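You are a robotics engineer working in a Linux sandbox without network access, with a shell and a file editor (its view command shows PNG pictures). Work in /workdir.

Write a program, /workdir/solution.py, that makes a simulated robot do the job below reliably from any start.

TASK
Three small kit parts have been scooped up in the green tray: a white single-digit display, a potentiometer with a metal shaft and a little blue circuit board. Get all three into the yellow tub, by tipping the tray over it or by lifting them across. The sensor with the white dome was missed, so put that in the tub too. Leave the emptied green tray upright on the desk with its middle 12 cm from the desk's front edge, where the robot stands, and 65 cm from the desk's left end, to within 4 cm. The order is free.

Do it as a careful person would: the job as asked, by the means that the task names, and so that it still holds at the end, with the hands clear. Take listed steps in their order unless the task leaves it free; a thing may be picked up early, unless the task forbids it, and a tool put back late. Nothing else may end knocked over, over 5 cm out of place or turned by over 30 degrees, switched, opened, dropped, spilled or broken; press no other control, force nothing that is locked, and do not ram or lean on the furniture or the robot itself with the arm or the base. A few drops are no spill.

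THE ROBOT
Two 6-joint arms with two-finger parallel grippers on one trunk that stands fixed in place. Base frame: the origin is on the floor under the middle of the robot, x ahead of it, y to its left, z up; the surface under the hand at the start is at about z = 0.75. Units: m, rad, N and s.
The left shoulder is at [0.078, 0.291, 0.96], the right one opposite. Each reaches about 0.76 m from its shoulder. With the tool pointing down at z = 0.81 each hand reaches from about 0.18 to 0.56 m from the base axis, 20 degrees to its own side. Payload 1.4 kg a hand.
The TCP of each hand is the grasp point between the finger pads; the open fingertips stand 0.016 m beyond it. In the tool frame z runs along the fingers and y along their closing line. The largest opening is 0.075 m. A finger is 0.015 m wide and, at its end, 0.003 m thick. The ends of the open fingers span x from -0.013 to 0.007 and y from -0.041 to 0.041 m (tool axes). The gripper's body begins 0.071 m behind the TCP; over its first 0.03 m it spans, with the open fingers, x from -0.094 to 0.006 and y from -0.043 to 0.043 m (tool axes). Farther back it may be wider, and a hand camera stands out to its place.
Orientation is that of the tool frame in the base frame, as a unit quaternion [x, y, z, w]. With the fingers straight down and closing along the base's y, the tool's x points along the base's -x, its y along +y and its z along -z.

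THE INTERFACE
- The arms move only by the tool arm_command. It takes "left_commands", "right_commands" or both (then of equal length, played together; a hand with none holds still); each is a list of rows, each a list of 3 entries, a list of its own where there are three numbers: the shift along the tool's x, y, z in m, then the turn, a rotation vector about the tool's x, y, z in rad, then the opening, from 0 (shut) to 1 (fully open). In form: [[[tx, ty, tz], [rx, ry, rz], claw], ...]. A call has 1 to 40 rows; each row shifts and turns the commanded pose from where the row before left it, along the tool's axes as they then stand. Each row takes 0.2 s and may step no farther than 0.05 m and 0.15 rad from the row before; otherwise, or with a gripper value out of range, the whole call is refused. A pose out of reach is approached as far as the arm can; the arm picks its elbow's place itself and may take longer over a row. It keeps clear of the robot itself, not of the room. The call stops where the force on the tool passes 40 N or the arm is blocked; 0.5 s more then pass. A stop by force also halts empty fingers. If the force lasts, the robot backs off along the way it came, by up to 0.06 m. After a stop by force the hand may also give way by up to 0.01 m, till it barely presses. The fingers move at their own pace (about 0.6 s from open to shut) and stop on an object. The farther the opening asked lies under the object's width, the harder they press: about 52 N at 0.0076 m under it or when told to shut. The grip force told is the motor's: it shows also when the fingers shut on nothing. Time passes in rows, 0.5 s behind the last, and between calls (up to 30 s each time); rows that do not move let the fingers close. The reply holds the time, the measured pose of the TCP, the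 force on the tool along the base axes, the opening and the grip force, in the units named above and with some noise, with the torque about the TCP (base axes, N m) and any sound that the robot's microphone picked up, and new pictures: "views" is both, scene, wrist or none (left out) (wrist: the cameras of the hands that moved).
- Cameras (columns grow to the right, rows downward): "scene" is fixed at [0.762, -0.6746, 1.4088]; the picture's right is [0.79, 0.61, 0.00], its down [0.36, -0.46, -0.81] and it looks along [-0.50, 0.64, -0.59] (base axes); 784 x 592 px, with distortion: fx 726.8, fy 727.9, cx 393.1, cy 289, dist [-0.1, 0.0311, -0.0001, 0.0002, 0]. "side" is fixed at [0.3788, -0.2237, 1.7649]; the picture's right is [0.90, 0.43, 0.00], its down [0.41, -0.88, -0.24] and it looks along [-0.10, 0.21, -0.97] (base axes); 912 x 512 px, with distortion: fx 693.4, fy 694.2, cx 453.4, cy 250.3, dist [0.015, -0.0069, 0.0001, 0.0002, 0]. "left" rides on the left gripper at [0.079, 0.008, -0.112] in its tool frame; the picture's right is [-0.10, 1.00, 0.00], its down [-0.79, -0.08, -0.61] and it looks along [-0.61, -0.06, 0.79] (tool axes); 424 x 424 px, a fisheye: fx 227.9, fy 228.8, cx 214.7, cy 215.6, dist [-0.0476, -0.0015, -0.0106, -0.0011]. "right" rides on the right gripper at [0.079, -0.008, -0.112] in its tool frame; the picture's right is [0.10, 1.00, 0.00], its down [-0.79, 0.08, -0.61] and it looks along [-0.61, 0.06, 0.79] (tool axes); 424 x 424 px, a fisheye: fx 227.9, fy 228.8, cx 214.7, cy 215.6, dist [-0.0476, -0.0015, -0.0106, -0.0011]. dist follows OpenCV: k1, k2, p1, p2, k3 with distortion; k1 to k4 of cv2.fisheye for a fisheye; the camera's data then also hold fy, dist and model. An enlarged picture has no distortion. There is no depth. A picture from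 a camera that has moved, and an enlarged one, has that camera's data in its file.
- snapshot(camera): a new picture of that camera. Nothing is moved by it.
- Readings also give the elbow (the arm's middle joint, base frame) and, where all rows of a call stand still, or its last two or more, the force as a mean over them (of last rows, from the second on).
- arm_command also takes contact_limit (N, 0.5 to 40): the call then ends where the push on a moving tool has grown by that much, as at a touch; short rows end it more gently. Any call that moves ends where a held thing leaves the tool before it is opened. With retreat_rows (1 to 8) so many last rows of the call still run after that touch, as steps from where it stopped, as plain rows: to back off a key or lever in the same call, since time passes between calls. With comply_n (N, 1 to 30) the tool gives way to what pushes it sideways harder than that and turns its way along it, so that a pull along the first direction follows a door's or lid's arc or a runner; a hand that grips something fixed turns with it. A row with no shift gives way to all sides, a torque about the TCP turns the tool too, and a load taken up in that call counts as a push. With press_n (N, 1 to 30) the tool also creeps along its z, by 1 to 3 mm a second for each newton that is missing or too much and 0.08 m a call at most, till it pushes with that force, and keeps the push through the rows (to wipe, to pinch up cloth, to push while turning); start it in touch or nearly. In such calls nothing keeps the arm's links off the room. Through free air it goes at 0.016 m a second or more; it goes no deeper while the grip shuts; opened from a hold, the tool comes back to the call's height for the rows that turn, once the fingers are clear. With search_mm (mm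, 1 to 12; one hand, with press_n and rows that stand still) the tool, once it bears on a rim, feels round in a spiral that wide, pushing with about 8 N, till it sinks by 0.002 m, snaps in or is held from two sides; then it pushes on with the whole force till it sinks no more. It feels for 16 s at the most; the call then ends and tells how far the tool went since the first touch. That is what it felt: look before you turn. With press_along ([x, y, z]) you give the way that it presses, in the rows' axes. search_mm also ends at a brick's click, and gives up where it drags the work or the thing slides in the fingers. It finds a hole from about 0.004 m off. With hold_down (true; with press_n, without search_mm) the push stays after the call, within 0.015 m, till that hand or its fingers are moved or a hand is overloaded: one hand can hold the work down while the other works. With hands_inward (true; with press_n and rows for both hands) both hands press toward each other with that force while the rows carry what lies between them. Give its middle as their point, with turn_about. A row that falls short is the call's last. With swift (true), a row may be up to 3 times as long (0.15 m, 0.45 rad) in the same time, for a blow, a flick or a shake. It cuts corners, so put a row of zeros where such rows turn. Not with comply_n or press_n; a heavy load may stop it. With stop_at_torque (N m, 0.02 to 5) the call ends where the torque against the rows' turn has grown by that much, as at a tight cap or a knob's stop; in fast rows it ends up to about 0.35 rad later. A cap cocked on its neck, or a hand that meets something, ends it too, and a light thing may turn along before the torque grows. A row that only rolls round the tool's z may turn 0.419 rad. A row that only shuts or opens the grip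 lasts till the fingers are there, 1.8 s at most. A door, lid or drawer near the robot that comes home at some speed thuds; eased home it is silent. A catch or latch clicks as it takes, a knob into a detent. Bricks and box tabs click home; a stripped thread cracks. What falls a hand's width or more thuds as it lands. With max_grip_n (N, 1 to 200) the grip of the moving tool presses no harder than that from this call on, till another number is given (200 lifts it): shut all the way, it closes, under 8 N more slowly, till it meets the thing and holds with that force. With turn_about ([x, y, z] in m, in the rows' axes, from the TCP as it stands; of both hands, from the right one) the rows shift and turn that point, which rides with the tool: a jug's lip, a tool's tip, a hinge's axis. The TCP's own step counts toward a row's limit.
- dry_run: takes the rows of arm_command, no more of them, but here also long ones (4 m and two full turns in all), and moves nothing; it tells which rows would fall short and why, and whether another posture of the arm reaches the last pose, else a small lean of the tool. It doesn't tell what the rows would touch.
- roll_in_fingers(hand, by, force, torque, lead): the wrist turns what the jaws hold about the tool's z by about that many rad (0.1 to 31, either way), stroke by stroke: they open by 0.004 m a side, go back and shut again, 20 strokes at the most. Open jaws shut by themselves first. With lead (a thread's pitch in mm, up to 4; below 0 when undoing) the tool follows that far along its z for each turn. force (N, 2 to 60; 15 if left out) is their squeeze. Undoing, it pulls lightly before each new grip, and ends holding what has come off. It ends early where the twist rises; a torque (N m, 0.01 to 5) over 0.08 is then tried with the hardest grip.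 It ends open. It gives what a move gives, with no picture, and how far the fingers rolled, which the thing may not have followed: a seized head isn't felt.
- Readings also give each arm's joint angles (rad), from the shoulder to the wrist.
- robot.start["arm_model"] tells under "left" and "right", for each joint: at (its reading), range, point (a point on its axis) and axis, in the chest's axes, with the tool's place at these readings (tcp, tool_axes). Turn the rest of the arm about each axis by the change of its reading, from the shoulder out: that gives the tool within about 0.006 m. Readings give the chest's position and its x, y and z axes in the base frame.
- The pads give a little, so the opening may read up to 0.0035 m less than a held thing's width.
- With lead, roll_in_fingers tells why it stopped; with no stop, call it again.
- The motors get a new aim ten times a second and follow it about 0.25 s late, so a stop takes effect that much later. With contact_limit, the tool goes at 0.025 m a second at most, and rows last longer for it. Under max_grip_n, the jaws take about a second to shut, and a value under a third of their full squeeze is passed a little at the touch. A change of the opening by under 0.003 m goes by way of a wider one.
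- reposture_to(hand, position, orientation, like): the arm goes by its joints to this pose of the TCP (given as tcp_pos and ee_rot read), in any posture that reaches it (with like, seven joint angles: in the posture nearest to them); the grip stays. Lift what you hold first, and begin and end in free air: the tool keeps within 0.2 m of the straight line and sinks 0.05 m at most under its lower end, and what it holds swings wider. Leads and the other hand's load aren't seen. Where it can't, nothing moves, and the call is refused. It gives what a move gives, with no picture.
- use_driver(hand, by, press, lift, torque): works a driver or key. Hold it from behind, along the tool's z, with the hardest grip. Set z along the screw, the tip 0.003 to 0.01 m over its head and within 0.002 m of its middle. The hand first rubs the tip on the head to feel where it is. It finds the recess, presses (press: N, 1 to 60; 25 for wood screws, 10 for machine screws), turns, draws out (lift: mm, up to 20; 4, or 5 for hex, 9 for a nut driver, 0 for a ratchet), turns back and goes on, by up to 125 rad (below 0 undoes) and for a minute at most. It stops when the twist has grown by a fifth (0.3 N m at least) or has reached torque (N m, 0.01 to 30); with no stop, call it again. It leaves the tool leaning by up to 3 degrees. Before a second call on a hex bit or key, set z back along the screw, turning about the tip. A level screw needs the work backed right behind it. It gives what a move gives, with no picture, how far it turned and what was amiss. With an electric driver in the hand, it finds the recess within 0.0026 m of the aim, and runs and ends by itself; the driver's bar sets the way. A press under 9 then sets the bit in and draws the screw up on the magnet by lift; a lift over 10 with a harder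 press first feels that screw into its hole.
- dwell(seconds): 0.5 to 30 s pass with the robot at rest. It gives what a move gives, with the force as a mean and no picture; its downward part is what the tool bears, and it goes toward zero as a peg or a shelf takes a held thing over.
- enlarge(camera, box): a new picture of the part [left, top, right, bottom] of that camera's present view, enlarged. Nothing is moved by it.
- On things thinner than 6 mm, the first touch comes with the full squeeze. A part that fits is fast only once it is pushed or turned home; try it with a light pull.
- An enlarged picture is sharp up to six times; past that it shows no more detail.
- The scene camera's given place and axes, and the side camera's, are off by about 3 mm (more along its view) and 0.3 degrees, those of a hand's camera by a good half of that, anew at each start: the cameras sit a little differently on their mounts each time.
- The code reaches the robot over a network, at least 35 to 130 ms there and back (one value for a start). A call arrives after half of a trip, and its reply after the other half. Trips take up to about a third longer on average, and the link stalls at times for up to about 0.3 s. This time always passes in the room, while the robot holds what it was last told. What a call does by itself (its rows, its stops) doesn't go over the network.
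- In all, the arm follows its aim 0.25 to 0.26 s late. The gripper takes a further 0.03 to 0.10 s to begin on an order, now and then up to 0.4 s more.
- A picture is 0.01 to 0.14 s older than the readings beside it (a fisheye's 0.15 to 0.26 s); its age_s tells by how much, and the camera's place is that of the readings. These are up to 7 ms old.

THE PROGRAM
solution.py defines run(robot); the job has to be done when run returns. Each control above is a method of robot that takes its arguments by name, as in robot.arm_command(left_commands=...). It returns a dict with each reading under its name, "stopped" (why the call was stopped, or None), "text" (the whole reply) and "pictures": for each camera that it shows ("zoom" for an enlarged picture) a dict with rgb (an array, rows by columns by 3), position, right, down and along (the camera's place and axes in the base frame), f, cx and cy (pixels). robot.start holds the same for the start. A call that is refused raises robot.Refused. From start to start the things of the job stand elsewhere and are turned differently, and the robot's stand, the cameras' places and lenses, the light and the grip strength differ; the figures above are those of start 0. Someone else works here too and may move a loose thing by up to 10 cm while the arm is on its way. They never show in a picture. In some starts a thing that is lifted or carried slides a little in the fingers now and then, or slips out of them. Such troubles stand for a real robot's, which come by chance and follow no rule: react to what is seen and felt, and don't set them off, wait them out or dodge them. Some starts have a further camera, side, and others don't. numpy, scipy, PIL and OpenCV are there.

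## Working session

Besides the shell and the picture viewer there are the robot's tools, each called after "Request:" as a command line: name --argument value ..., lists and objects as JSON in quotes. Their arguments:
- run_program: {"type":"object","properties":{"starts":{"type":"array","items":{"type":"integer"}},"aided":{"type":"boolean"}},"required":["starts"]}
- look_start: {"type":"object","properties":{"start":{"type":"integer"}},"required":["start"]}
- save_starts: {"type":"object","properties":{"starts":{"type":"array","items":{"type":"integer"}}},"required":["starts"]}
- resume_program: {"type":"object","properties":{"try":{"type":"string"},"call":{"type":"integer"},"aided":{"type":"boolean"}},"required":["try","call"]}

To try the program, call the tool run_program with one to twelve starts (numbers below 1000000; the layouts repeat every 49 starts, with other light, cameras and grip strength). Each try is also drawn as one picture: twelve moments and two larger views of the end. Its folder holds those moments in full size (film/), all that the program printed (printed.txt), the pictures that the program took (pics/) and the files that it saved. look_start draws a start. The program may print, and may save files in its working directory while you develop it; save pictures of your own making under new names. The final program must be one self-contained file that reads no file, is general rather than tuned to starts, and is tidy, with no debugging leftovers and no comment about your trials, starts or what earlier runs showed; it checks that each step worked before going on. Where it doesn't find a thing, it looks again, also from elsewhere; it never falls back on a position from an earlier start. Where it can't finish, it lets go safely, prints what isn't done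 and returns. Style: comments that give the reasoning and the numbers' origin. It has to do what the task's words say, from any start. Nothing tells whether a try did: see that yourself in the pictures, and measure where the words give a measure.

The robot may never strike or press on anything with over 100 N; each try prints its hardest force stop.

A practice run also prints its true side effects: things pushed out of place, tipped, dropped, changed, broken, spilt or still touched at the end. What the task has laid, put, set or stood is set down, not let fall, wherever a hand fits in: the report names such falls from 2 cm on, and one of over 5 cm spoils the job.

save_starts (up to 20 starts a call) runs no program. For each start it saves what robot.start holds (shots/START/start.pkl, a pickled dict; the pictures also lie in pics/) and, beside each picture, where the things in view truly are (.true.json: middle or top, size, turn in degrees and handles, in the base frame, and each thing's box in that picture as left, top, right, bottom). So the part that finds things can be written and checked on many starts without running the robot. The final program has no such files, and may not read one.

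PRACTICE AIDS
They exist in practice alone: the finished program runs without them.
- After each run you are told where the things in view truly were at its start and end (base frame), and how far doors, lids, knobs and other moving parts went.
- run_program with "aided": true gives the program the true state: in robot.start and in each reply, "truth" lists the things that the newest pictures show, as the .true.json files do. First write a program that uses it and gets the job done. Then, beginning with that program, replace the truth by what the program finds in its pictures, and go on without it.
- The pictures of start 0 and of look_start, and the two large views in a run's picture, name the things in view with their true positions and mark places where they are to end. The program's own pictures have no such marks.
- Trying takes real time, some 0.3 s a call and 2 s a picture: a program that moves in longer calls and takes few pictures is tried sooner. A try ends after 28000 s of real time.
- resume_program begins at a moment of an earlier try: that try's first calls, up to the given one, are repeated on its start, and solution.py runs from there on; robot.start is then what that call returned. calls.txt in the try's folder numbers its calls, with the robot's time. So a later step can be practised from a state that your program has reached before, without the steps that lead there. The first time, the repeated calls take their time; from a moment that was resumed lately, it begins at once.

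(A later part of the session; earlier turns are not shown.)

Request:
run_program --starts '[7008,7012,7016,7020,7024,7028,7032,7036,7040,7044,7048,7052]'

```text
start 7008: the program ran to its end; ended at 408 s after 225 calls; force stops 0; side effects: none; picture: runs/071_start7008/film.png
truly, at the start (base frame, m): motion sensor middle [0.719, -0.057, 0.764], turned -34.0 degrees; spent cell tub top [0.295, 0.046, 0.752], turned -96.0 degrees; motor driver board middle [0.537, 0.15, 0.76], turned -90.0 degrees; single-digit display middle [0.475, 0.147, 0.759], turned -90.0 degrees; potentiometer middle [0.506, 0.155, 0.762], turned -90.0 degrees; parts tray middle [0.492, 0.16, 0.763], turned 0.0 degrees; desk middle [0.75, -0.15, 0.375], turned -90.0 degrees; spent cell tub middle [0.295, 0.046, 0.775], turned -96.0 degrees; remote six key middle [0.609, -0.292, 0.759], slid to -0.0 (shut 0.0, open 0.0); remote nine key middle [0.606, -0.282, 0.759], slid to -0.0 (shut 0.0, open 0.0); remote hash key middle [0.604, -0.273, 0.759], slid to -0.0 (shut 0.0, open 0.0); remote five key middle [0.619, -0.29, 0.759], slid to -0.0 (shut 0.0, open 0.0); sleeved remote control middle [0.62, -0.294, 0.756], turned -168.0 degrees; remote eight key middle [0.617, -0.28, 0.759], slid to -0.0 (shut 0.0, open 0.0); remote zero key middle [0.615, -0.271, 0.759], slid to -0.0 (shut 0.0, open 0.0); remote four key middle [0.63, -0.288, 0.759], slid to -0.0 (shut 0.0, open 0.0)
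truly, at the end (base frame, m): motion sensor middle [0.287, 0.06, 0.769], turned -9.0 degrees; spent cell tub top [0.29, 0.046, 0.752], turned -96.0 degrees; motor driver board middle [0.298, 0.035, 0.758], turned 178.0 degrees; single-digit display middle [0.298, 0.071, 0.758], turned 157.0 degrees; potentiometer middle [0.27, 0.053, 0.76], turned -114.0 degrees; parts tray middle [0.376, 0.146, 0.762], turned 0.0 degrees; desk middle [0.75, -0.15, 0.375], turned -90.0 degrees
truly, parts that move: remote six key slides from 0 (shut) to 0 (open) mm: -0 at the start, -0 to -0 on the way, -0 at the end; remote nine key slides from 0 (shut) to 0 (open) mm: -0 at the start, -0 to -0 on the way, -0 at the end; remote hash key slides from 0 (shut) to 0 (open) mm: -0 at the start, -0 to -0 on the way, -0 at the end; remote five key slides from 0 (shut) to 0 (open) mm: -0 at the start, -0 to -0 on the way, -0 at the end; remote eight key slides from 0 (shut) to 0 (open) mm: -0 at the start, -0 to -0 on the way, -0 at the end; remote zero key slides from 0 (shut) to 0 (open) mm: -0 at the start, -0 to -0 on the way, -0 at the end; remote four key slides from 0 (shut) to 0 (open) mm: -0 at the start, -0 to -0 on the way, -0 at the end; remote seven key slides from 0 (shut) to 0 (open) mm: -0 at the start, -0 to -0 on the way, -0 at the end
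Done.

start 7012: the program ran to its end; ended at 373 s after 217 calls; force stops 0; side effects: none; picture: runs/071_start7012/film.png
truly, at the start (base frame, m): motion sensor middle [0.669, -0.057, 0.764], turned -34.0 degrees; spent cell tub top [0.371, 0.037, 0.752], turned 96.0 degrees; motor driver board middle [0.487, 0.15, 0.76], turned -90.0 degrees; single-digit display middle [0.425, 0.147, 0.759], turned -90.0 degrees; potentiometer middle [0.456, 0.155, 0.762], turned -90.0 degrees; parts tray middle [0.442, 0.16, 0.763], turned 0.0 degrees; desk middle [0.7, -0.15, 0.375], turned -90.0 degrees; potentiometer shaft middle [0.468, 0.15, 0.762], turned to 0.0 degrees (shut 0.0, open 300.0); spent cell tub middle [0.371, 0.037, 0.775], turned 96.0 degrees; remote three key middle [0.561, -0.302, 0.759], slid to -0.0 (shut 0.0, open 0.0); remote six key middle [0.559, -0.292, 0.759], slid to -0.0 (shut 0.0, open 0.0); remote nine key middle [0.556, -0.282, 0.759], slid to -0.0 (shut 0.0, open 0.0); remote hash key middle [0.554, -0.273, 0.759], slid to -0.0 (shut 0.0, open 0.0); remote up key middle [0.578, -0.328, 0.759], slid to -0.0 (shut 0.0, open 0.0); remote ok key middle [0.576, -0.318, 0.759], slid to -0.0 (shut 0.0, open 0.0); remote down key middle [0.574, -0.309, 0.759], slid to -0.0 (shut 0.0, open 0.0)
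truly, at the end (base frame, m): motion sensor middle [0.386, 0.036, 0.77], turned -76.0 degrees; spent cell tub top [0.371, 0.037, 0.752], turned 96.0 degrees; motor driver board middle [0.388, 0.021, 0.758], turned -151.0 degrees; single-digit display middle [0.37, 0.057, 0.758], turned -174.0 degrees; potentiometer middle [0.359, 0.044, 0.76], turned -82.0 degrees; parts tray middle [0.338, 0.156, 0.762], turned 2.0 degrees; desk middle [0.7, -0.15, 0.375], turned -90.0 degrees; speed knob middle [0.545, -0.706, 0.782], turned to 0.0 degrees (shut 0.0, open 270.0); fan rig middle [0.57, -0.66, 0.783], turned -90.0 degrees; remote three key middle [0.561, -0.302, 0.759], slid to -0.0 (shut 0.0, open 0.0); fresh alkaline cell middle [0.607, -0.44, 0.761], turned -90.0 degrees; remote six key middle [0.559, -0.292, 0.759], slid to -0.0 (shut 0.0, open 0.0); remote up key middle [0.578, -0.328, 0.759], slid to -0.0 (shut 0.0, open 0.0); remote ok key middle [0.576, -0.318, 0.759], slid to -0.0 (shut 0.0, open 0.0); remote nine key middle [0.556, -0.282, 0.759], slid to -0.0 (shut 0.0, open 0.0); remote down key middle [0.574, -0.309, 0.759], slid to -0.0 (shut 0.0, open 0.0)
truly, parts that move: potentiometer shaft turns from 0 (shut) to 300 (open) degrees: 0 at the start, 0 to 0 on the way, 0 at the end; remote three key slides from 0 (shut) to 0 (open) mm: -0 at the start, -0 to -0 on the way, -0 at the end; remote six key slides from 0 (shut) to 0 (open) mm: -0 at the start, -0 to -0 on the way, -0 at the end; remote nine key slides from 0 (shut) to 0 (open) mm: -0 at the start, -0 to -0 on the way, -0 at the end; remote hash key slides from 0 (shut) to 0 (open) mm: -0 at the start, -0 to -0 on the way, -0 at the end; remote up key slides from 0 (shut) to 0 (open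) mm: -0 at the start, -0 to -0 on the way, -0 at the end; remote ok key slides from 0 (shut) to 0 (open) mm: -0 at the start, -0 to -0 on the way, -0 at the end; remote down key slides from 0 (shut) to 0 (open) mm: -0 at the start, -0 to -0 on the way, -0 at the end
Done.

start 7016: the program ran to its end; ended at 375 s after 213 calls; force stops 0; side effects: none; picture: runs/071_start7016/film.png
truly, at the start (base frame, m): motion sensor middle [0.669, -0.057, 0.764], turned -34.0 degrees; spent cell tub top [0.354, 0.018, 0.752], turned 154.0 degrees; motor driver board middle [0.487, 0.15, 0.76], turned -90.0 degrees; single-digit display middle [0.425, 0.147, 0.759], turned -90.0 degrees; potentiometer middle [0.456, 0.155, 0.762], turned -90.0 degrees; parts tray middle [0.442, 0.16, 0.763], turned 0.0 degrees; desk middle [0.7, -0.15, 0.375], turned -90.0 degrees; spent cell tub middle [0.354, 0.018, 0.775], turned 154.0 degrees; potentiometer shaft middle [0.468, 0.15, 0.762], turned to 0.0 degrees (shut 0.0, open 300.0); remote six key middle [0.559, -0.292, 0.759], slid to -0.0 (shut 0.0, open 0.0); remote nine key middle [0.556, -0.282, 0.759], slid to -0.0 (shut 0.0, open 0.0); remote hash key middle [0.554, -0.273, 0.759], slid to -0.0 (shut 0.0, open 0.0); sleeved remote control middle [0.57, -0.294, 0.756], turned -168.0 degrees; remote eight key middle [0.567, -0.28, 0.759], slid to -0.0 (shut 0.0, open 0.0); remote zero key middle [0.565, -0.271, 0.759], slid to -0.0 (shut 0.0, open 0.0); remote seven key middle [0.578, -0.278, 0.759], slid to -0.0 (shut 0.0, open 0.0)
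truly, at the end (base frame, m): motion sensor middle [0.368, 0.038, 0.764], turned 36.0 degrees; spent cell tub top [0.362, 0.016, 0.752], turned 153.0 degrees; motor driver board middle [0.378, 0.011, 0.774], turned -116.0 degrees; single-digit display middle [0.338, 0.024, 0.758], turned -110.0 degrees; potentiometer middle [0.376, 0.009, 0.76], turned -115.0 degrees; parts tray middle [0.334, 0.147, 0.762], turned -1.0 degrees; desk middle [0.7, -0.15, 0.375], turned -90.0 degrees; fan rig switch middle [0.549, -0.62, 0.779], slid to 0.0 (shut 0.0, open 0.008); speed knob middle [0.545, -0.706, 0.782], turned to 0.0 degrees (shut 0.0, open 270.0); fan rig shaft middle [0.588, -0.674, 0.821], turned to 0.0 degrees (shut 0.0, open 360.0); fan rig middle [0.57, -0.66, 0.783], turned -90.0 degrees; fresh alkaline cell middle [0.607, -0.44, 0.761], turned -90.0 degrees; remote six key middle [0.559, -0.292, 0.759], slid to -0.0 (shut 0.0, open 0.0); remote nine key middle [0.556, -0.282, 0.759], slid to -0.0 (shut 0.0, open 0.0); remote hash key middle [0.554, -0.273, 0.759], slid to -0.0 (shut 0.0, open 0.0); pliers middle [0.542, 0.71, 0.758], turned -98.0 degrees
truly, parts that move: potentiometer shaft turns from 0 (shut) to 300 (open) degrees: 0 at the start, 0 to 0 on the way, 0 at the end; remote six key slides from 0 (shut) to 0 (open) mm: -0 at the start, -0 to -0 on the way, -0 at the end; remote nine key slides from 0 (shut) to 0 (open) mm: -0 at the start, -0 to -0 on the way, -0 at the end; remote hash key slides from 0 (shut) to 0 (open) mm: -0 at the start, -0 to -0 on the way, -0 at the end; remote eight key slides from 0 (shut) to 0 (open) mm: -0 at the start, -0 to -0 on the way, -0 at the end; remote zero key slides from 0 (shut) to 0 (open) mm: -0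 at the start, -0 to -0 on the way, -0 at the end; remote seven key slides from 0 (shut) to 0 (open) mm: -0 at the start, -0 to -0 on the way, -0 at the end; remote star key slides from 0 (shut) to 0 (open) mm: -0 at the start, -0 to -0 on the way, -0 at the end
Done.

start 7020: the program ran to its end; ended at 393 s after 225 calls; force stops 0; side effects: none; picture: runs/071_start7020/film.png
truly, at the start (base frame, m): motion sensor middle [0.669, -0.057, 0.764], turned -34.0 degrees; spent cell tub top [0.349, -0.055, 0.752], turned -28.0 degrees; motor driver board middle [0.487, 0.15, 0.76], turned -90.0 degrees; single-digit display middle [0.425, 0.147, 0.759], turned -90.0 degrees; potentiometer middle [0.456, 0.155, 0.762], turned -90.0 degrees; parts tray middle [0.442, 0.16, 0.763], turned 0.0 degrees; desk middle [0.7, -0.15, 0.375], turned -90.0 degrees; spent cell tub middle [0.349, -0.055, 0.775], turned -28.0 degrees; left kit box clip middle [0.607, 0.311, 0.766], turned to 80.0 degrees (shut 0.0, open 80.0); kit box lid middle [0.642, 0.214, 0.772], turned to 186.0 degrees (shut 0.0, open 186.0); remote right key middle [0.565, -0.32, 0.759], slid to -0.0 (shut 0.0, open 0.0); remote three key middle [0.561, -0.302, 0.759], slid to -0.0 (shut 0.0, open 0.0); remote six key middle [0.559, -0.292, 0.759], slid to -0.0 (shut 0.0, open 0.0); remote nine key middle [0.556, -0.282, 0.759], slid to -0.0 (shut 0.0, open 0.0); jumper wire middle [0.584, 0.021, 0.755], turned 0.0 degrees; remote up key middle [0.579, -0.328, 0.759], slid to -0.0 (shut 0.0, open 0.0)
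truly, at the end (base frame, m): motion sensor middle [0.357, -0.046, 0.767], turned -30.0 degrees; spent cell tub top [0.349, -0.055, 0.752], turned -28.0 degrees; motor driver board middle [0.357, -0.065, 0.758], turned -120.0 degrees; single-digit display middle [0.331, -0.039, 0.758], turned -121.0 degrees; potentiometer middle [0.321, -0.063, 0.76], turned -31.0 degrees; parts tray middle [0.351, 0.151, 0.762], turned -1.0 degrees; desk middle [0.7, -0.15, 0.375], turned -90.0 degrees; fan rig switch middle [0.549, -0.62, 0.779], slid to 0.0 (shut 0.0, open 0.008); speed knob middle [0.545, -0.706, 0.782], turned to 0.0 degrees (shut 0.0, open 270.0); fan rig middle [0.57, -0.66, 0.783], turned -90.0 degrees; remote right key middle [0.565, -0.32, 0.759], slid to -0.0 (shut 0.0, open 0.0); fresh alkaline cell middle [0.608, -0.44, 0.761], turned -90.0 degrees; remote three key middle [0.561, -0.302, 0.759], slid to -0.0 (shut 0.0, open 0.0); remote six key middle [0.559, -0.292, 0.759], slid to -0.0 (shut 0.0, open 0.0); remote up key middle [0.579, -0.328, 0.759], slid to -0.0 (shut 0.0, open 0.0); remote ok key middle [0.576, -0.318, 0.759], slid to -0.0 (shut 0.0, open 0.0)
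truly, parts that move: left kit box clip turns from 0 (shut) to 80 (open) degrees: 80 at the start, 80 to 80 on the way, 80 at the end; kit box lid turns from 0 (shut) to 186 (open) degrees: 186 at the start, 186 to 186 on the way, 186 at the end; remote right key slides from 0 (shut) to 0 (open) mm: -0 at the start, -0 to -0 on the way, -0 at the end; remote three key slides from 0 (shut) to 0 (open) mm: -0 at the start, -0 to -0 on the way, -0 at the end; remote six key slides from 0 (shut) to 0 (open) mm: -0 at the start, -0 to -0 on the way, -0 at the end; remote nine key slides from 0 (shut) to 0 (open) mm: -0 at the start, -0 to -0 on the way, -0 at the end; remote up key slides from 0 (shut) to 0 (open) mm: -0 at the start, -0 to -0 on the way, -0 at the end; remote hash key slides from 0 (shut) to 0 (open) mm: -0 at the start, -0 to -0 on the way, -0 at the end
Trouble in take_sensor: the fingers met something on their way in
Done.

start 7024: the program ran to its end; ended at 383 s after 207 calls; force stops 0; side effects: none; picture: runs/071_start7024/film.png
truly, at the start (base frame, m): motion sensor middle [0.619, -0.057, 0.764], turned -34.0 degrees; spent cell tub top [0.36, -0.065, 0.752], turned 21.0 degrees; motor driver board middle [0.437, 0.15, 0.76], turned -90.0 degrees; single-digit display middle [0.375, 0.147, 0.759], turned -90.0 degrees; potentiometer middle [0.406, 0.155, 0.762], turned -90.0 degrees; parts tray middle [0.392, 0.16, 0.763], turned 0.0 degrees; desk middle [0.65, -0.15, 0.375], turned -90.0 degrees; remote right key middle [0.515, -0.32, 0.759], slid to -0.0 (shut 0.0, open 0.0); remote three key middle [0.511, -0.302, 0.759], slid to -0.0 (shut 0.0, open 0.0); remote six key middle [0.509, -0.292, 0.759],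 slid to -0.0 (shut 0.0, open 0.0); remote up key middle [0.529, -0.328, 0.759], slid to -0.0 (shut 0.0, open 0.0); remote nine key middle [0.506, -0.282, 0.759], slid to -0.0 (shut 0.0, open 0.0); remote ok key middle [0.526, -0.318, 0.759], slid to -0.0 (shut 0.0, open 0.0); remote down key middle [0.524, -0.309, 0.759], slid to -0.0 (shut 0.0, open 0.0); remote hash key middle [0.504, -0.272, 0.759], slid to -0.0 (shut 0.0, open 0.0); remote two key middle [0.521, -0.299, 0.759], slid to -0.0 (shut 0.0, open 0.0)
truly, at the end (base frame, m): motion sensor middle [0.376, -0.064, 0.769], turned -66.0 degrees; spent cell tub top [0.36, -0.065, 0.752], turned 21.0 degrees; motor driver board middle [0.369, -0.074, 0.758], turned -167.0 degrees; single-digit display middle [0.357, -0.049, 0.758], turned -152.0 degrees; potentiometer middle [0.34, -0.074, 0.76], turned -69.0 degrees; parts tray middle [0.288, 0.153, 0.762], turned 0.0 degrees; desk middle [0.65, -0.15, 0.375], turned -90.0 degrees; fan rig switch middle [0.499, -0.62, 0.779], slid to 0.0 (shut 0.0, open 0.008); speed knob middle [0.495, -0.706, 0.782], turned to 0.0 degrees (shut 0.0, open 270.0); fresh alkaline cell middle [0.558, -0.44, 0.761], turned -90.0 degrees; fan rig middle [0.52, -0.66, 0.783], turned -90.0 degrees; remote right key middle [0.515, -0.32, 0.759], slid to -0.0 (shut 0.0, open 0.0); remote three key middle [0.511, -0.302, 0.759], slid to -0.0 (shut 0.0, open 0.0); remote up key middle [0.529, -0.328, 0.759], slid to -0.0 (shut 0.0, open 0.0); remote six key middle [0.509, -0.292, 0.759], slid to -0.0 (shut 0.0, open 0.0); remote ok key middle [0.526, -0.318, 0.759], slid to -0.0 (shut 0.0, open 0.0)
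truly, parts that move: remote right key slides from 0 (shut) to 0 (open) mm: -0 at the start, -0 to -0 on the way, -0 at the end; remote three key slides from 0 (shut) to 0 (open) mm: -0 at the start, -0 to -0 on the way, -0 at the end; remote six key slides from 0 (shut) to 0 (open) mm: -0 at the start, -0 to -0 on the way, -0 at the end; remote up key slides from 0 (shut) to 0 (open) mm: -0 at the start, -0 to -0 on the way, -0 at the end; remote nine key slides from 0 (shut) to 0 (open) mm: -0 at the start, -0 to -0 on the way, -0 at the end; remote ok key slides from 0 (shut) to 0 (open) mm: -0 at the start, -0 to -0 on the way, -0 at the end; remote down key slides from 0 (shut) to 0 (open) mm: -0 at the start, -0 to -0 on the way, -0 at the end; remote hash key slides from 0 (shut) to 0 (open) mm: -0 at the start, -0 to -0 on the way, -0 at the end
Done.

start 7028: the program ran to its end; ended at 371 s after 207 calls; force stops 0; side effects: none; picture: runs/071_start7028/film.png
truly, at the start (base frame, m): motion sensor middle [0.468, -0.478, 0.764], turned -79.0 degrees; spent cell tub top [0.227, -0.142, 0.752], turned -154.0 degrees; motor driver board middle [0.485, -0.203, 0.76], turned -135.0 degrees; single-digit display middle [0.44, -0.161, 0.759], turned -135.0 degrees; potentiometer middle [0.467, -0.178, 0.762], turned -135.0 degrees; parts tray middle [0.461, -0.164, 0.763], turned -45.0 degrees; desk middle [0.424, -0.566, 0.375], turned -135.0 degrees; sleeved remote control middle [0.23, -0.575, 0.756], turned 147.0 degrees; zip bag with a motor middle [0.281, -0.616, 0.76], turned -45.0 degrees; zip bag with a servo middle [0.322, -0.559, 0.76], turned -45.0 degrees; sealed character display pack middle [0.293, -0.455, 0.761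], turned -45.0 degrees; fresh alkaline cell middle [0.154, -0.705, 0.761], turned -135.0 degrees; fresh alkaline cell middle [0.166, -0.717, 0.761], turned -135.0 degrees; fresh alkaline cell middle [0.178, -0.729, 0.761], turned -135.0 degrees; sealed diode pack middle [0.356, -0.496, 0.758], turned -45.0 degrees; tray of fresh cells middle [0.184, -0.735, 0.76], turned -135.0 degrees
truly, at the end (base frame, m): motion sensor middle [0.249, -0.133, 0.77], turned -69.0 degrees; spent cell tub top [0.227, -0.142, 0.752], turned -154.0 degrees; motor driver board middle [0.231, -0.145, 0.758], turned 115.0 degrees; single-digit display middle [0.208, -0.152, 0.758], turned -63.0 degrees; potentiometer middle [0.229, -0.14, 0.767], turned -176.0 degrees; parts tray middle [0.376, -0.096, 0.762], turned -46.0 degrees; desk middle [0.424, -0.566, 0.375], turned -135.0 degrees; sealed character display pack middle [0.293, -0.455, 0.761], turned -45.0 degrees; sleeved remote control middle [0.23, -0.575, 0.756], turned 147.0 degrees; zip bag with a servo middle [0.322, -0.559, 0.76], turned -45.0 degrees; sealed diode pack middle [0.356, -0.496, 0.758], turned -45.0 degrees; zip bag with a motor middle [0.281, -0.616, 0.76], turned -45.0 degrees; propeller middle [0.375, -0.527, 0.757], turned -45.0 degrees; ultrasonic sensor middle [0.38, -0.463, 0.759], turned -150.0 degrees; sealed controller board pack middle [0.408, -0.421, 0.76], turned -45.0 degrees; breadboard middle [0.353, -0.645, 0.766], turned -52.0 degrees
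truly, parts that move: potentiometer shaft turns from 0 (shut) to 300 (open) degrees: 0 at the start, 0 to 0 on the way, 0 at the end; remote seven key slides from 0 (shut) to 0 (open) mm: -0 at the start, -0 to -0 on the way, -0 at the end; remote four key slides from 0 (shut) to 0 (open) mm: -0 at the start, -0 to -0 on the way, -0 at the end; remote one key slides from 0 (shut) to 0 (open) mm: -0 at the start, -0 to -0 on the way, -0 at the end; remote left key slides from 0 (shut) to 0 (open) mm: -0 at the start, -0 to -0 on the way, -0 at the end; remote up key slides from 0 (shut) to 0 (open) mm: -0 at the start, -0 to -0 on the way, -0 at the end; kit box lid turns from 0 (shut) to 186 (open) degrees: 186 at the start, 186 to 186 on the way, 186 at the end; left kit box clip turns from 0 (shut) to 80 (open) degrees: 80 at the start, 80 to 80 on the way, 80 at the end
Done.

start 7032: the program ran to its end; ended at 432 s after 247 calls; force stops 0; side effects: none; picture: runs/071_start7032/film.png
truly, at the start (base frame, m): motion sensor middle [0.719, -0.007, 0.764], turned -34.0 degrees; spent cell tub top [0.453, -0.044, 0.752], turned -51.0 degrees; motor driver board middle [0.537, 0.2, 0.76], turned -90.0 degrees; single-digit display middle [0.475, 0.197, 0.759], turned -90.0 degrees; potentiometer middle [0.506, 0.205, 0.762], turned -90.0 degrees; parts tray middle [0.493, 0.21, 0.763], turned 0.0 degrees; desk middle [0.75, -0.1, 0.375], turned -90.0 degrees; spent cell tub middle [0.453, -0.044, 0.775], turned -51.0 degrees; fan rig switch middle [0.599, -0.57, 0.779], slid to 0.0 (shut 0.0, open 0.008); remote right key middle [0.615, -0.27, 0.759], slid to -0.0 (shut 0.0, open 0.0); remote three key middle [0.611, -0.252,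 0.759], slid to -0.0 (shut 0.0, open 0.0); remote six key middle [0.609, -0.242, 0.759], slid to -0.0 (shut 0.0, open 0.0); remote nine key middle [0.606, -0.232, 0.759], slid to -0.0 (shut 0.0, open 0.0); remote up key middle [0.629, -0.278, 0.759], slid to -0.0 (shut 0.0, open 0.0); remote ok key middle [0.626, -0.268, 0.759], slid to -0.0 (shut 0.0, open 0.0); remote hash key middle [0.604, -0.223, 0.759], slid to -0.0 (shut 0.0, open 0.0)
truly, at the end (base frame, m): motion sensor middle [0.442, -0.056, 0.768], turned -57.0 degrees; spent cell tub top [0.452, -0.044, 0.752], turned -51.0 degrees; motor driver board middle [0.464, -0.037, 0.758], turned -91.0 degrees; single-digit display middle [0.469, -0.063, 0.758], turned -117.0 degrees; potentiometer middle [0.44, -0.03, 0.76], turned -136.0 degrees; parts tray middle [0.392, 0.192, 0.762], turned 0.0 degrees; desk middle [0.75, -0.1, 0.375], turned -90.0 degrees; fan rig switch middle [0.599, -0.57, 0.779], slid to 0.0 (shut 0.0, open 0.008)
truly, parts that move: fan rig switch slides from 0 (shut) to 8 (open) mm: 0 at the start, 0 to 0 on the way, 0 at the end; remote right key slides from 0 (shut) to 0 (open) mm: -0 at the start, -0 to -0 on the way, -0 at the end; remote three key slides from 0 (shut) to 0 (open) mm: -0 at the start, -0 to -0 on the way, -0 at the end; remote six key slides from 0 (shut) to 0 (open) mm: -0 at the start, -0 to -0 on the way, -0 at the end; remote nine key slides from 0 (shut) to 0 (open) mm: -0 at the start, -0 to -0 on the way, -0 at the end; remote up key slides from 0 (shut) to 0 (open) mm: -0 at the start, -0 to -0 on the way, -0 at the end; remote ok key slides from 0 (shut) to 0 (open) mm: -0 at the start, -0 to -0 on the way, -0 at the end; remote hash key slides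 from 0 (shut) to 0 (open) mm: -0 at the start, -0 to -0 on the way, -0 at the end
Done.

start 7036: the program ran to its end; ended at 407 s after 238 calls; force stops 0; side effects: none; picture: runs/071_start7036/film.png
truly, at the start (base frame, m): motion sensor middle [0.645, -0.231, 0.764], turned -79.0 degrees; spent cell tub top [0.387, 0.004, 0.752], turned 53.0 degrees; motor driver board middle [0.662, 0.045, 0.76], turned -135.0 degrees; single-digit display middle [0.617, 0.086, 0.759], turned -135.0 degrees; potentiometer middle [0.644, 0.07, 0.762], turned -135.0 degrees; parts tray middle [0.638, 0.083, 0.763], turned -45.0 degrees; desk middle [0.601, -0.318, 0.375], turned -135.0 degrees; fresh alkaline cell middle [0.331, -0.458, 0.761], turned -135.0 degrees; fresh alkaline cell middle [0.343, -0.47, 0.761], turned -135.0 degrees; fresh alkaline cell middle [0.355, -0.482, 0.761], turned -135.0 degrees; fresh alkaline cell middle [0.367, -0.494, 0.761], turned -135.0 degrees; tray of fresh cells middle [0.361, -0.488, 0.76], turned -135.0 degrees; fan rig switch middle [0.162, -0.544, 0.779], slid to 0.0 (shut 0.0, open 0.008); fresh alkaline cell middle [0.379, -0.506, 0.761], turned -135.0 degrees; fan rig shaft middle [0.151, -0.609, 0.821], turned to 0.0 degrees (shut 0.0, open 360.0); fresh alkaline cell middle [0.391, -0.518, 0.761], turned -135.0 degrees
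truly, at the end (base frame, m): motion sensor middle [0.402, 0.014, 0.77], turned -41.0 degrees; spent cell tub top [0.395, 0.015, 0.752], turned 50.0 degrees; motor driver board middle [0.402, 0.007, 0.758], turned -119.0 degrees; single-digit display middle [0.383, 0.029, 0.758], turned -137.0 degrees; potentiometer middle [0.407, 0.032, 0.76], turned 62.0 degrees; parts tray middle [0.566, 0.165, 0.762], turned -45.0 degrees; desk middle [0.601, -0.318, 0.375], turned -135.0 degrees; fan rig shaft middle [0.151, -0.609, 0.821], turned to 0.0 degrees (shut 0.0, open 360.0); fan rig switch middle [0.162, -0.544, 0.779], slid to 0.0 (shut 0.0, open 0.008); fresh alkaline cell middle [0.331, -0.458, 0.761], turned -135.0 degrees; fan rig middle [0.149, -0.587, 0.783], turned -135.0 degrees; fresh alkaline cell middle [0.343, -0.47, 0.761], turned -135.0 degrees; fresh alkaline cell middle [0.355, -0.482, 0.761], turned -135.0 degrees; speed knob middle [0.098, -0.602, 0.782], turned to 0.0 degrees (shut 0.0, open 270.0); fresh alkaline cell middle [0.367, -0.494, 0.761], turned -135.0 degrees; tray of fresh cells middle [0.361, -0.488, 0.76], turned -135.0 degrees
truly, parts that move: fan rig switch slides from 0 (shut) to 8 (open) mm: 0 at the start, 0 to 0 on the way, 0 at the end; fan rig shaft turns from 0 (shut) to 360 (open) degrees: 0 at the start, 0 to 0 on the way, 0 at the end; speed knob turns from 0 (shut) to 270 (open) degrees: 0 at the start, 0 to 0 on the way, 0 at the end; potentiometer shaft turns from 0 (shut) to 300 (open) degrees: 0 at the start, 0 to 0 on the way, 0 at the end; kit box lid turns from 0 (shut) to 186 (open) degrees: 186 at the start, 186 to 186 on the way, 186 at the end; contact spring slides from 0 (shut) to 8 (open) mm: -0 at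 the start, -0 to -0 on the way, -0 at the end
Trouble in take_sensor: the fingers met something on their way in
Done.

start 7040: the program ran to its end; ended at 692 s after 353 calls; force stops 0; side effects: none; picture: runs/071_start7040/film.png
truly, at the start (base frame, m): motion sensor middle [0.433, -0.443, 0.764], turned -79.0 degrees; spent cell tub top [0.213, -0.139, 0.752], turned -64.0 degrees; motor driver board middle [0.45, -0.167, 0.76], turned -135.0 degrees; single-digit display middle [0.404, -0.126, 0.759], turned -135.0 degrees; potentiometer middle [0.432, -0.142, 0.762], turned -135.0 degrees; parts tray middle [0.426, -0.129, 0.763], turned -45.0 degrees; desk middle [0.389, -0.53, 0.375], turned -135.0 degrees; sealed controller board pack middle [0.372, -0.385, 0.76], turned -45.0 degrees; spent cell tub middle [0.213, -0.139, 0.775], turned -64.0 degrees; sealed character display pack middle [0.258, -0.42, 0.761], turned -45.0 degrees; jumper wire middle [0.427, -0.327, 0.755], turned -45.0 degrees; jumper wire middle [0.433, -0.328, 0.755], turned -45.0 degrees; ultrasonic sensor middle [0.345, -0.427, 0.759], turned -150.0 degrees; rainbow ribbon cable middle [0.459, -0.343, 0.766], turned -45.0 degrees; sealed diode pack middle [0.321, -0.461, 0.758], turned -45.0 degrees; clear kit box middle [0.476, -0.333, 0.77], turned -52.0 degrees
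truly, at the end (base frame, m): motion sensor middle [0.191, -0.134, 0.764], turned 58.0 degrees; spent cell tub top [0.212, -0.14, 0.752], turned -64.0 degrees; motor driver board middle [0.218, -0.152, 0.758], turned 109.0 degrees; single-digit display middle [0.198, -0.12, 0.758], turned -116.0 degrees; potentiometer middle [0.223, -0.119, 0.76], turned 174.0 degrees; parts tray middle [0.425, -0.132, 0.763], turned -44.0 degrees; desk middle [0.389, -0.53, 0.375], turned -135.0 degrees; zip bag with a servo middle [0.286, -0.524, 0.76], turned -45.0 degrees; sealed character display pack middle [0.258, -0.42, 0.761], turned -45.0 degrees; sleeved remote control middle [0.195, -0.54, 0.756], turned 147.0 degrees; remote down key middle [0.187, -0.553, 0.759], slid to -0.0 (shut 0.0, open 0.0); remote right key middle [0.174, -0.555, 0.759], slid to -0.0 (shut 0.0, open 0.0); remote ok key middle [0.182, -0.562, 0.759], slid to -0.0 (shut 0.0, open 0.0); remote left key middle [0.191, -0.569, 0.759], slid to -0.0 (shut 0.0, open 0.0); zip bag with a motor middle [0.245, -0.581, 0.76], turned -45.0 degrees; remote up key middle [0.177, -0.57, 0.759], slid to -0.0 (shut 0.0, open 0.0)
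truly, parts that move: remote hash key slides from 0 (shut) to 0 (open) mm: -0 at the start, -0 to -0 on the way, -0 at the end; remote zero key slides from 0 (shut) to 0 (open) mm: -0 at the start, -0 to -0 on the way, -0 at the end; remote star key slides from 0 (shut) to 0 (open) mm: -0 at the start, -0 to -0 on the way, -0 at the end; remote nine key slides from 0 (shut) to 0 (open) mm: -0 at the start, -0 to -0 on the way, -0 at the end; remote eight key slides from 0 (shut) to 0 (open) mm: -0 at the start, -0 to -0 on the way, -0 at the end; remote seven key slides from 0 (shut) to 0 (open) mm: -0 at the start, -0 to -0 on the way, -0 at the end; remote six key slides from 0 (shut) to 0 (open) mm: -0 at the start, -0 to -0 on the way, -0 at the end; remote five key slides from 0 (shut) to 0 (open) mm: -0 at the start, -0 to -0 on the way, -0 at the end
Trouble in find_goal: the desk's left end was not seen
Trouble in find_goal: the desk's left end was not seen
Trouble in find_goal: the desk's left end was not seen
Trouble in find_goal: the desk's left end was not seen
Trouble in find_goal: the desk's left end was not seen
Not done: the tray is not at its place

start 7044: the program ran to its end; ended at 366 s after 217 calls; force stops 0; side effects: none; picture: runs/071_start7044/film.png
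truly, at the start (base frame, m): motion sensor middle [0.619, -0.107, 0.764], turned -34.0 degrees; spent cell tub top [0.294, -0.111, 0.752], turned 91.0 degrees; motor driver board middle [0.437, 0.1, 0.76], turned -90.0 degrees; single-digit display middle [0.375, 0.097, 0.759], turned -90.0 degrees; potentiometer middle [0.406, 0.105, 0.762], turned -90.0 degrees; parts tray middle [0.392, 0.11, 0.763], turned 0.0 degrees; desk middle [0.65, -0.2, 0.375], turned -90.0 degrees; spent cell tub middle [0.294, -0.111, 0.775], turned 91.0 degrees; remote nine key middle [0.506, -0.332, 0.759], slid to -0.0 (shut 0.0, open 0.0); remote hash key middle [0.504, -0.322, 0.759], slid to -0.0 (shut 0.0, open 0.0); sleeved remote control middle [0.52, -0.344, 0.756], turned -168.0 degrees; remote eight key middle [0.517, -0.33, 0.759], slid to -0.0 (shut 0.0, open 0.0); remote zero key middle [0.515, -0.32, 0.759], slid to -0.0 (shut 0.0, open 0.0); remote four key middle [0.53, -0.338, 0.759], slid to -0.0 (shut 0.0, open 0.0); remote seven key middle [0.528, -0.328, 0.759], slid to -0.0 (shut 0.0, open 0.0); remote star key middle [0.526, -0.318, 0.759], slid to -0.0 (shut 0.0, open 0.0)
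truly, at the end (base frame, m): motion sensor middle [0.307, -0.109, 0.767], turned -88.0 degrees; spent cell tub top [0.294, -0.111, 0.752], turned 91.0 degrees; motor driver board middle [0.297, -0.093, 0.758], turned -179.0 degrees; single-digit display middle [0.304, -0.13, 0.758], turned 148.0 degrees; potentiometer middle [0.272, -0.114, 0.76], turned -3.0 degrees; parts tray middle [0.285, 0.102, 0.762], turned 0.0 degrees; desk middle [0.65, -0.2, 0.375], turned -90.0 degrees; fan rig switch middle [0.499, -0.67, 0.779], slid to 0.0 (shut 0.0, open 0.008); pliers middle [0.492, 0.66, 0.758], turned -98.0 degrees; remote nine key middle [0.506, -0.332, 0.759], slid to -0.0 (shut 0.0, open 0.0); remote hash key middle [0.504, -0.322, 0.759], slid to -0.0 (shut 0.0, open 0.0); sleeved remote control middle [0.52, -0.344, 0.756], turned -168.0 degrees; fresh alkaline cell middle [0.558, -0.49, 0.761], turned -90.0 degrees; remote eight key middle [0.517, -0.33, 0.759], slid to -0.0 (shut 0.0, open 0.0); remote zero key middle [0.515, -0.32, 0.759], slid to -0.0 (shut 0.0, open 0.0); remote four key middle [0.53, -0.338, 0.759], slid to -0.0 (shut 0.0, open 0.0)
truly, parts that move: remote nine key slides from 0 (shut) to 0 (open) mm: -0 at the start, -0 to -0 on the way, -0 at the end; remote hash key slides from 0 (shut) to 0 (open) mm: -0 at the start, -0 to -0 on the way, -0 at the end; remote eight key slides from 0 (shut) to 0 (open) mm: -0 at the start, -0 to -0 on the way, -0 at the end; remote zero key slides from 0 (shut) to 0 (open) mm: -0 at the start, -0 to -0 on the way, -0 at the end; remote four key slides from 0 (shut) to 0 (open) mm: -0 at the start, -0 to -0 on the way, -0 at the end; remote seven key slides from 0 (shut) to 0 (open) mm: -0 at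 the start, -0 to -0 on the way, -0 at the end; remote star key slides from 0 (shut) to 0 (open) mm: -0 at the start, -0 to -0 on the way, -0 at the end; fan rig switch slides from 0 (shut) to 8 (open) mm: 0 at the start, 0 to 0 on the way, 0 at the end
Done.

start 7048: the program ran to its end; ended at 414 s after 230 calls; force stops 0; side effects: none; picture: runs/071_start7048/film.png
truly, at the start (base frame, m): motion sensor middle [0.468, -0.478, 0.764], turned -79.0 degrees; spent cell tub top [0.202, -0.214, 0.752], turned -116.0 degrees; motor driver board middle [0.485, -0.203, 0.76], turned -135.0 degrees; single-digit display middle [0.44, -0.161, 0.759], turned -135.0 degrees; potentiometer middle [0.467, -0.178, 0.762], turned -135.0 degrees; parts tray middle [0.461, -0.164, 0.763], turned -45.0 degrees; desk middle [0.424, -0.566, 0.375], turned -135.0 degrees; spent cell tub middle [0.202, -0.214, 0.775], turned -116.0 degrees; sealed character display pack middle [0.293, -0.455, 0.761], turned -45.0 degrees; sealed controller board pack middle [0.407, -0.421, 0.76], turned -45.0 degrees; sealed diode pack middle [0.356, -0.496, 0.758], turned -45.0 degrees; ultrasonic sensor middle [0.38, -0.463, 0.759], turned -150.0 degrees; jumper wire middle [0.463, -0.363, 0.755], turned -45.0 degrees; jumper wire middle [0.468, -0.364, 0.755], turned -45.0 degrees; rainbow ribbon cable middle [0.495, -0.378, 0.766], turned -45.0 degrees; remote star key middle [0.253, -0.562, 0.759], slid to -0.0 (shut 0.0, open 0.0)
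truly, at the end (base frame, m): motion sensor middle [0.188, -0.205, 0.766], turned -102.0 degrees; spent cell tub top [0.202, -0.214, 0.752], turned -116.0 degrees; motor driver board middle [0.201, -0.219, 0.758], turned 71.0 degrees; single-digit display middle [0.196, -0.242, 0.758], turned -113.0 degrees; potentiometer middle [0.22, -0.234, 0.762], turned -132.0 degrees; parts tray middle [0.373, -0.085, 0.762], turned -45.0 degrees; desk middle [0.424, -0.566, 0.375], turned -135.0 degrees; sealed character display pack middle [0.293, -0.455, 0.761], turned -45.0 degrees; sleeved remote control middle [0.23, -0.575, 0.756], turned 147.0 degrees; zip bag with a servo middle [0.322, -0.559, 0.76], turned -45.0 degrees; sealed diode pack middle [0.356, -0.496, 0.758], turned -45.0 degrees; zip bag with a motor middle [0.281, -0.616, 0.76], turned -45.0 degrees; propeller middle [0.375, -0.527, 0.757], turned -45.0 degrees; ultrasonic sensor middle [0.38, -0.463, 0.759], turned -150.0 degrees; sealed controller board pack middle [0.407, -0.421, 0.76], turned -45.0 degrees; breadboard middle [0.353, -0.645, 0.766], turned -52.0 degrees
truly, parts that move: remote star key slides from 0 (shut) to 0 (open) mm: -0 at the start, -0 to -0 on the way, -0 at the end; potentiometer shaft turns from 0 (shut) to 300 (open) degrees: 0 at the start, 0 to 0 on the way, 0 at the end; remote five key slides from 0 (shut) to 0 (open) mm: -0 at the start, -0 to -0 on the way, -0 at the end; remote seven key slides from 0 (shut) to 0 (open) mm: -0 at the start, -0 to -0 on the way, -0 at the end; remote two key slides from 0 (shut) to 0 (open) mm: -0 at the start, -0 to -0 on the way, -0 at the end; remote four key slides from 0 (shut) to 0 (open) mm: -0 at the start, -0 to -0 on the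 way, -0 at the end; remote one key slides from 0 (shut) to 0 (open) mm: -0 at the start, -0 to -0 on the way, -0 at the end; remote down key slides from 0 (shut) to 0 (open) mm: -0 at the start, -0 to -0 on the way, -0 at the end
Trouble in begin: the left hand did not get where it was sent
Done.

start 7052: the program ran to its end; ended at 388 s after 220 calls; force stops 0; side effects: none; picture: runs/071_start7052/film.png
truly, at the start (base frame, m): motion sensor middle [0.719, -0.057, 0.764], turned -34.0 degrees; spent cell tub top [0.371, 0.043, 0.752], turned -95.0 degrees; motor driver board middle [0.537, 0.15, 0.76], turned -90.0 degrees; single-digit display middle [0.475, 0.147, 0.759], turned -90.0 degrees; potentiometer middle [0.506, 0.155, 0.762], turned -90.0 degrees; parts tray middle [0.492, 0.16, 0.763], turned 0.0 degrees; desk middle [0.75, -0.15, 0.375], turned -90.0 degrees; spent cell tub middle [0.371, 0.043, 0.775], turned -95.0 degrees; potentiometer shaft middle [0.518, 0.15, 0.762], turned to 0.0 degrees (shut 0.0, open 300.0); sleeved remote control middle [0.62, -0.294, 0.756], turned -168.0 degrees; fan rig switch middle [0.599, -0.62, 0.779], slid to 0.0 (shut 0.0, open 0.008); fresh alkaline cell middle [0.657, -0.44, 0.761], turned -90.0 degrees; sealed character display pack middle [0.579, -0.165, 0.761], turned 0.0 degrees; fresh alkaline cell middle [0.674, -0.44, 0.761], turned -90.0 degrees
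truly, at the end (base frame, m): motion sensor middle [0.371, 0.061, 0.77], turned -12.0 degrees; spent cell tub top [0.375, 0.043, 0.752], turned -96.0 degrees; motor driver board middle [0.374, 0.024, 0.758], turned 174.0 degrees; single-digit display middle [0.356, 0.044, 0.758], turned -96.0 degrees; potentiometer middle [0.4, 0.051, 0.762], turned -58.0 degrees; parts tray middle [0.383, 0.142, 0.762], turned 0.0 degrees; desk middle [0.75, -0.15, 0.375], turned -90.0 degrees; fan rig switch middle [0.599, -0.62, 0.779], slid to 0.0 (shut 0.0, open 0.008)
truly, parts that move: potentiometer shaft turns from 0 (shut) to 300 (open) degrees: 0 at the start, 0 to 0 on the way, 0 at the end; fan rig switch slides from 0 (shut) to 8 (open) mm: 0 at the start, 0 to 0 on the way, 0 at the end; kit box lid turns from 0 (shut) to 186 (open) degrees: 186 at the start, 186 to 186 on the way, 186 at the end; left kit box clip turns from 0 (shut) to 80 (open) degrees: 80 at the start, 80 to 80 on the way, 80 at the end; contact spring slides from 0 (shut) to 8 (open) mm: -0 at the start, -0 to -0 on the way, -0 at the end
Done.
```

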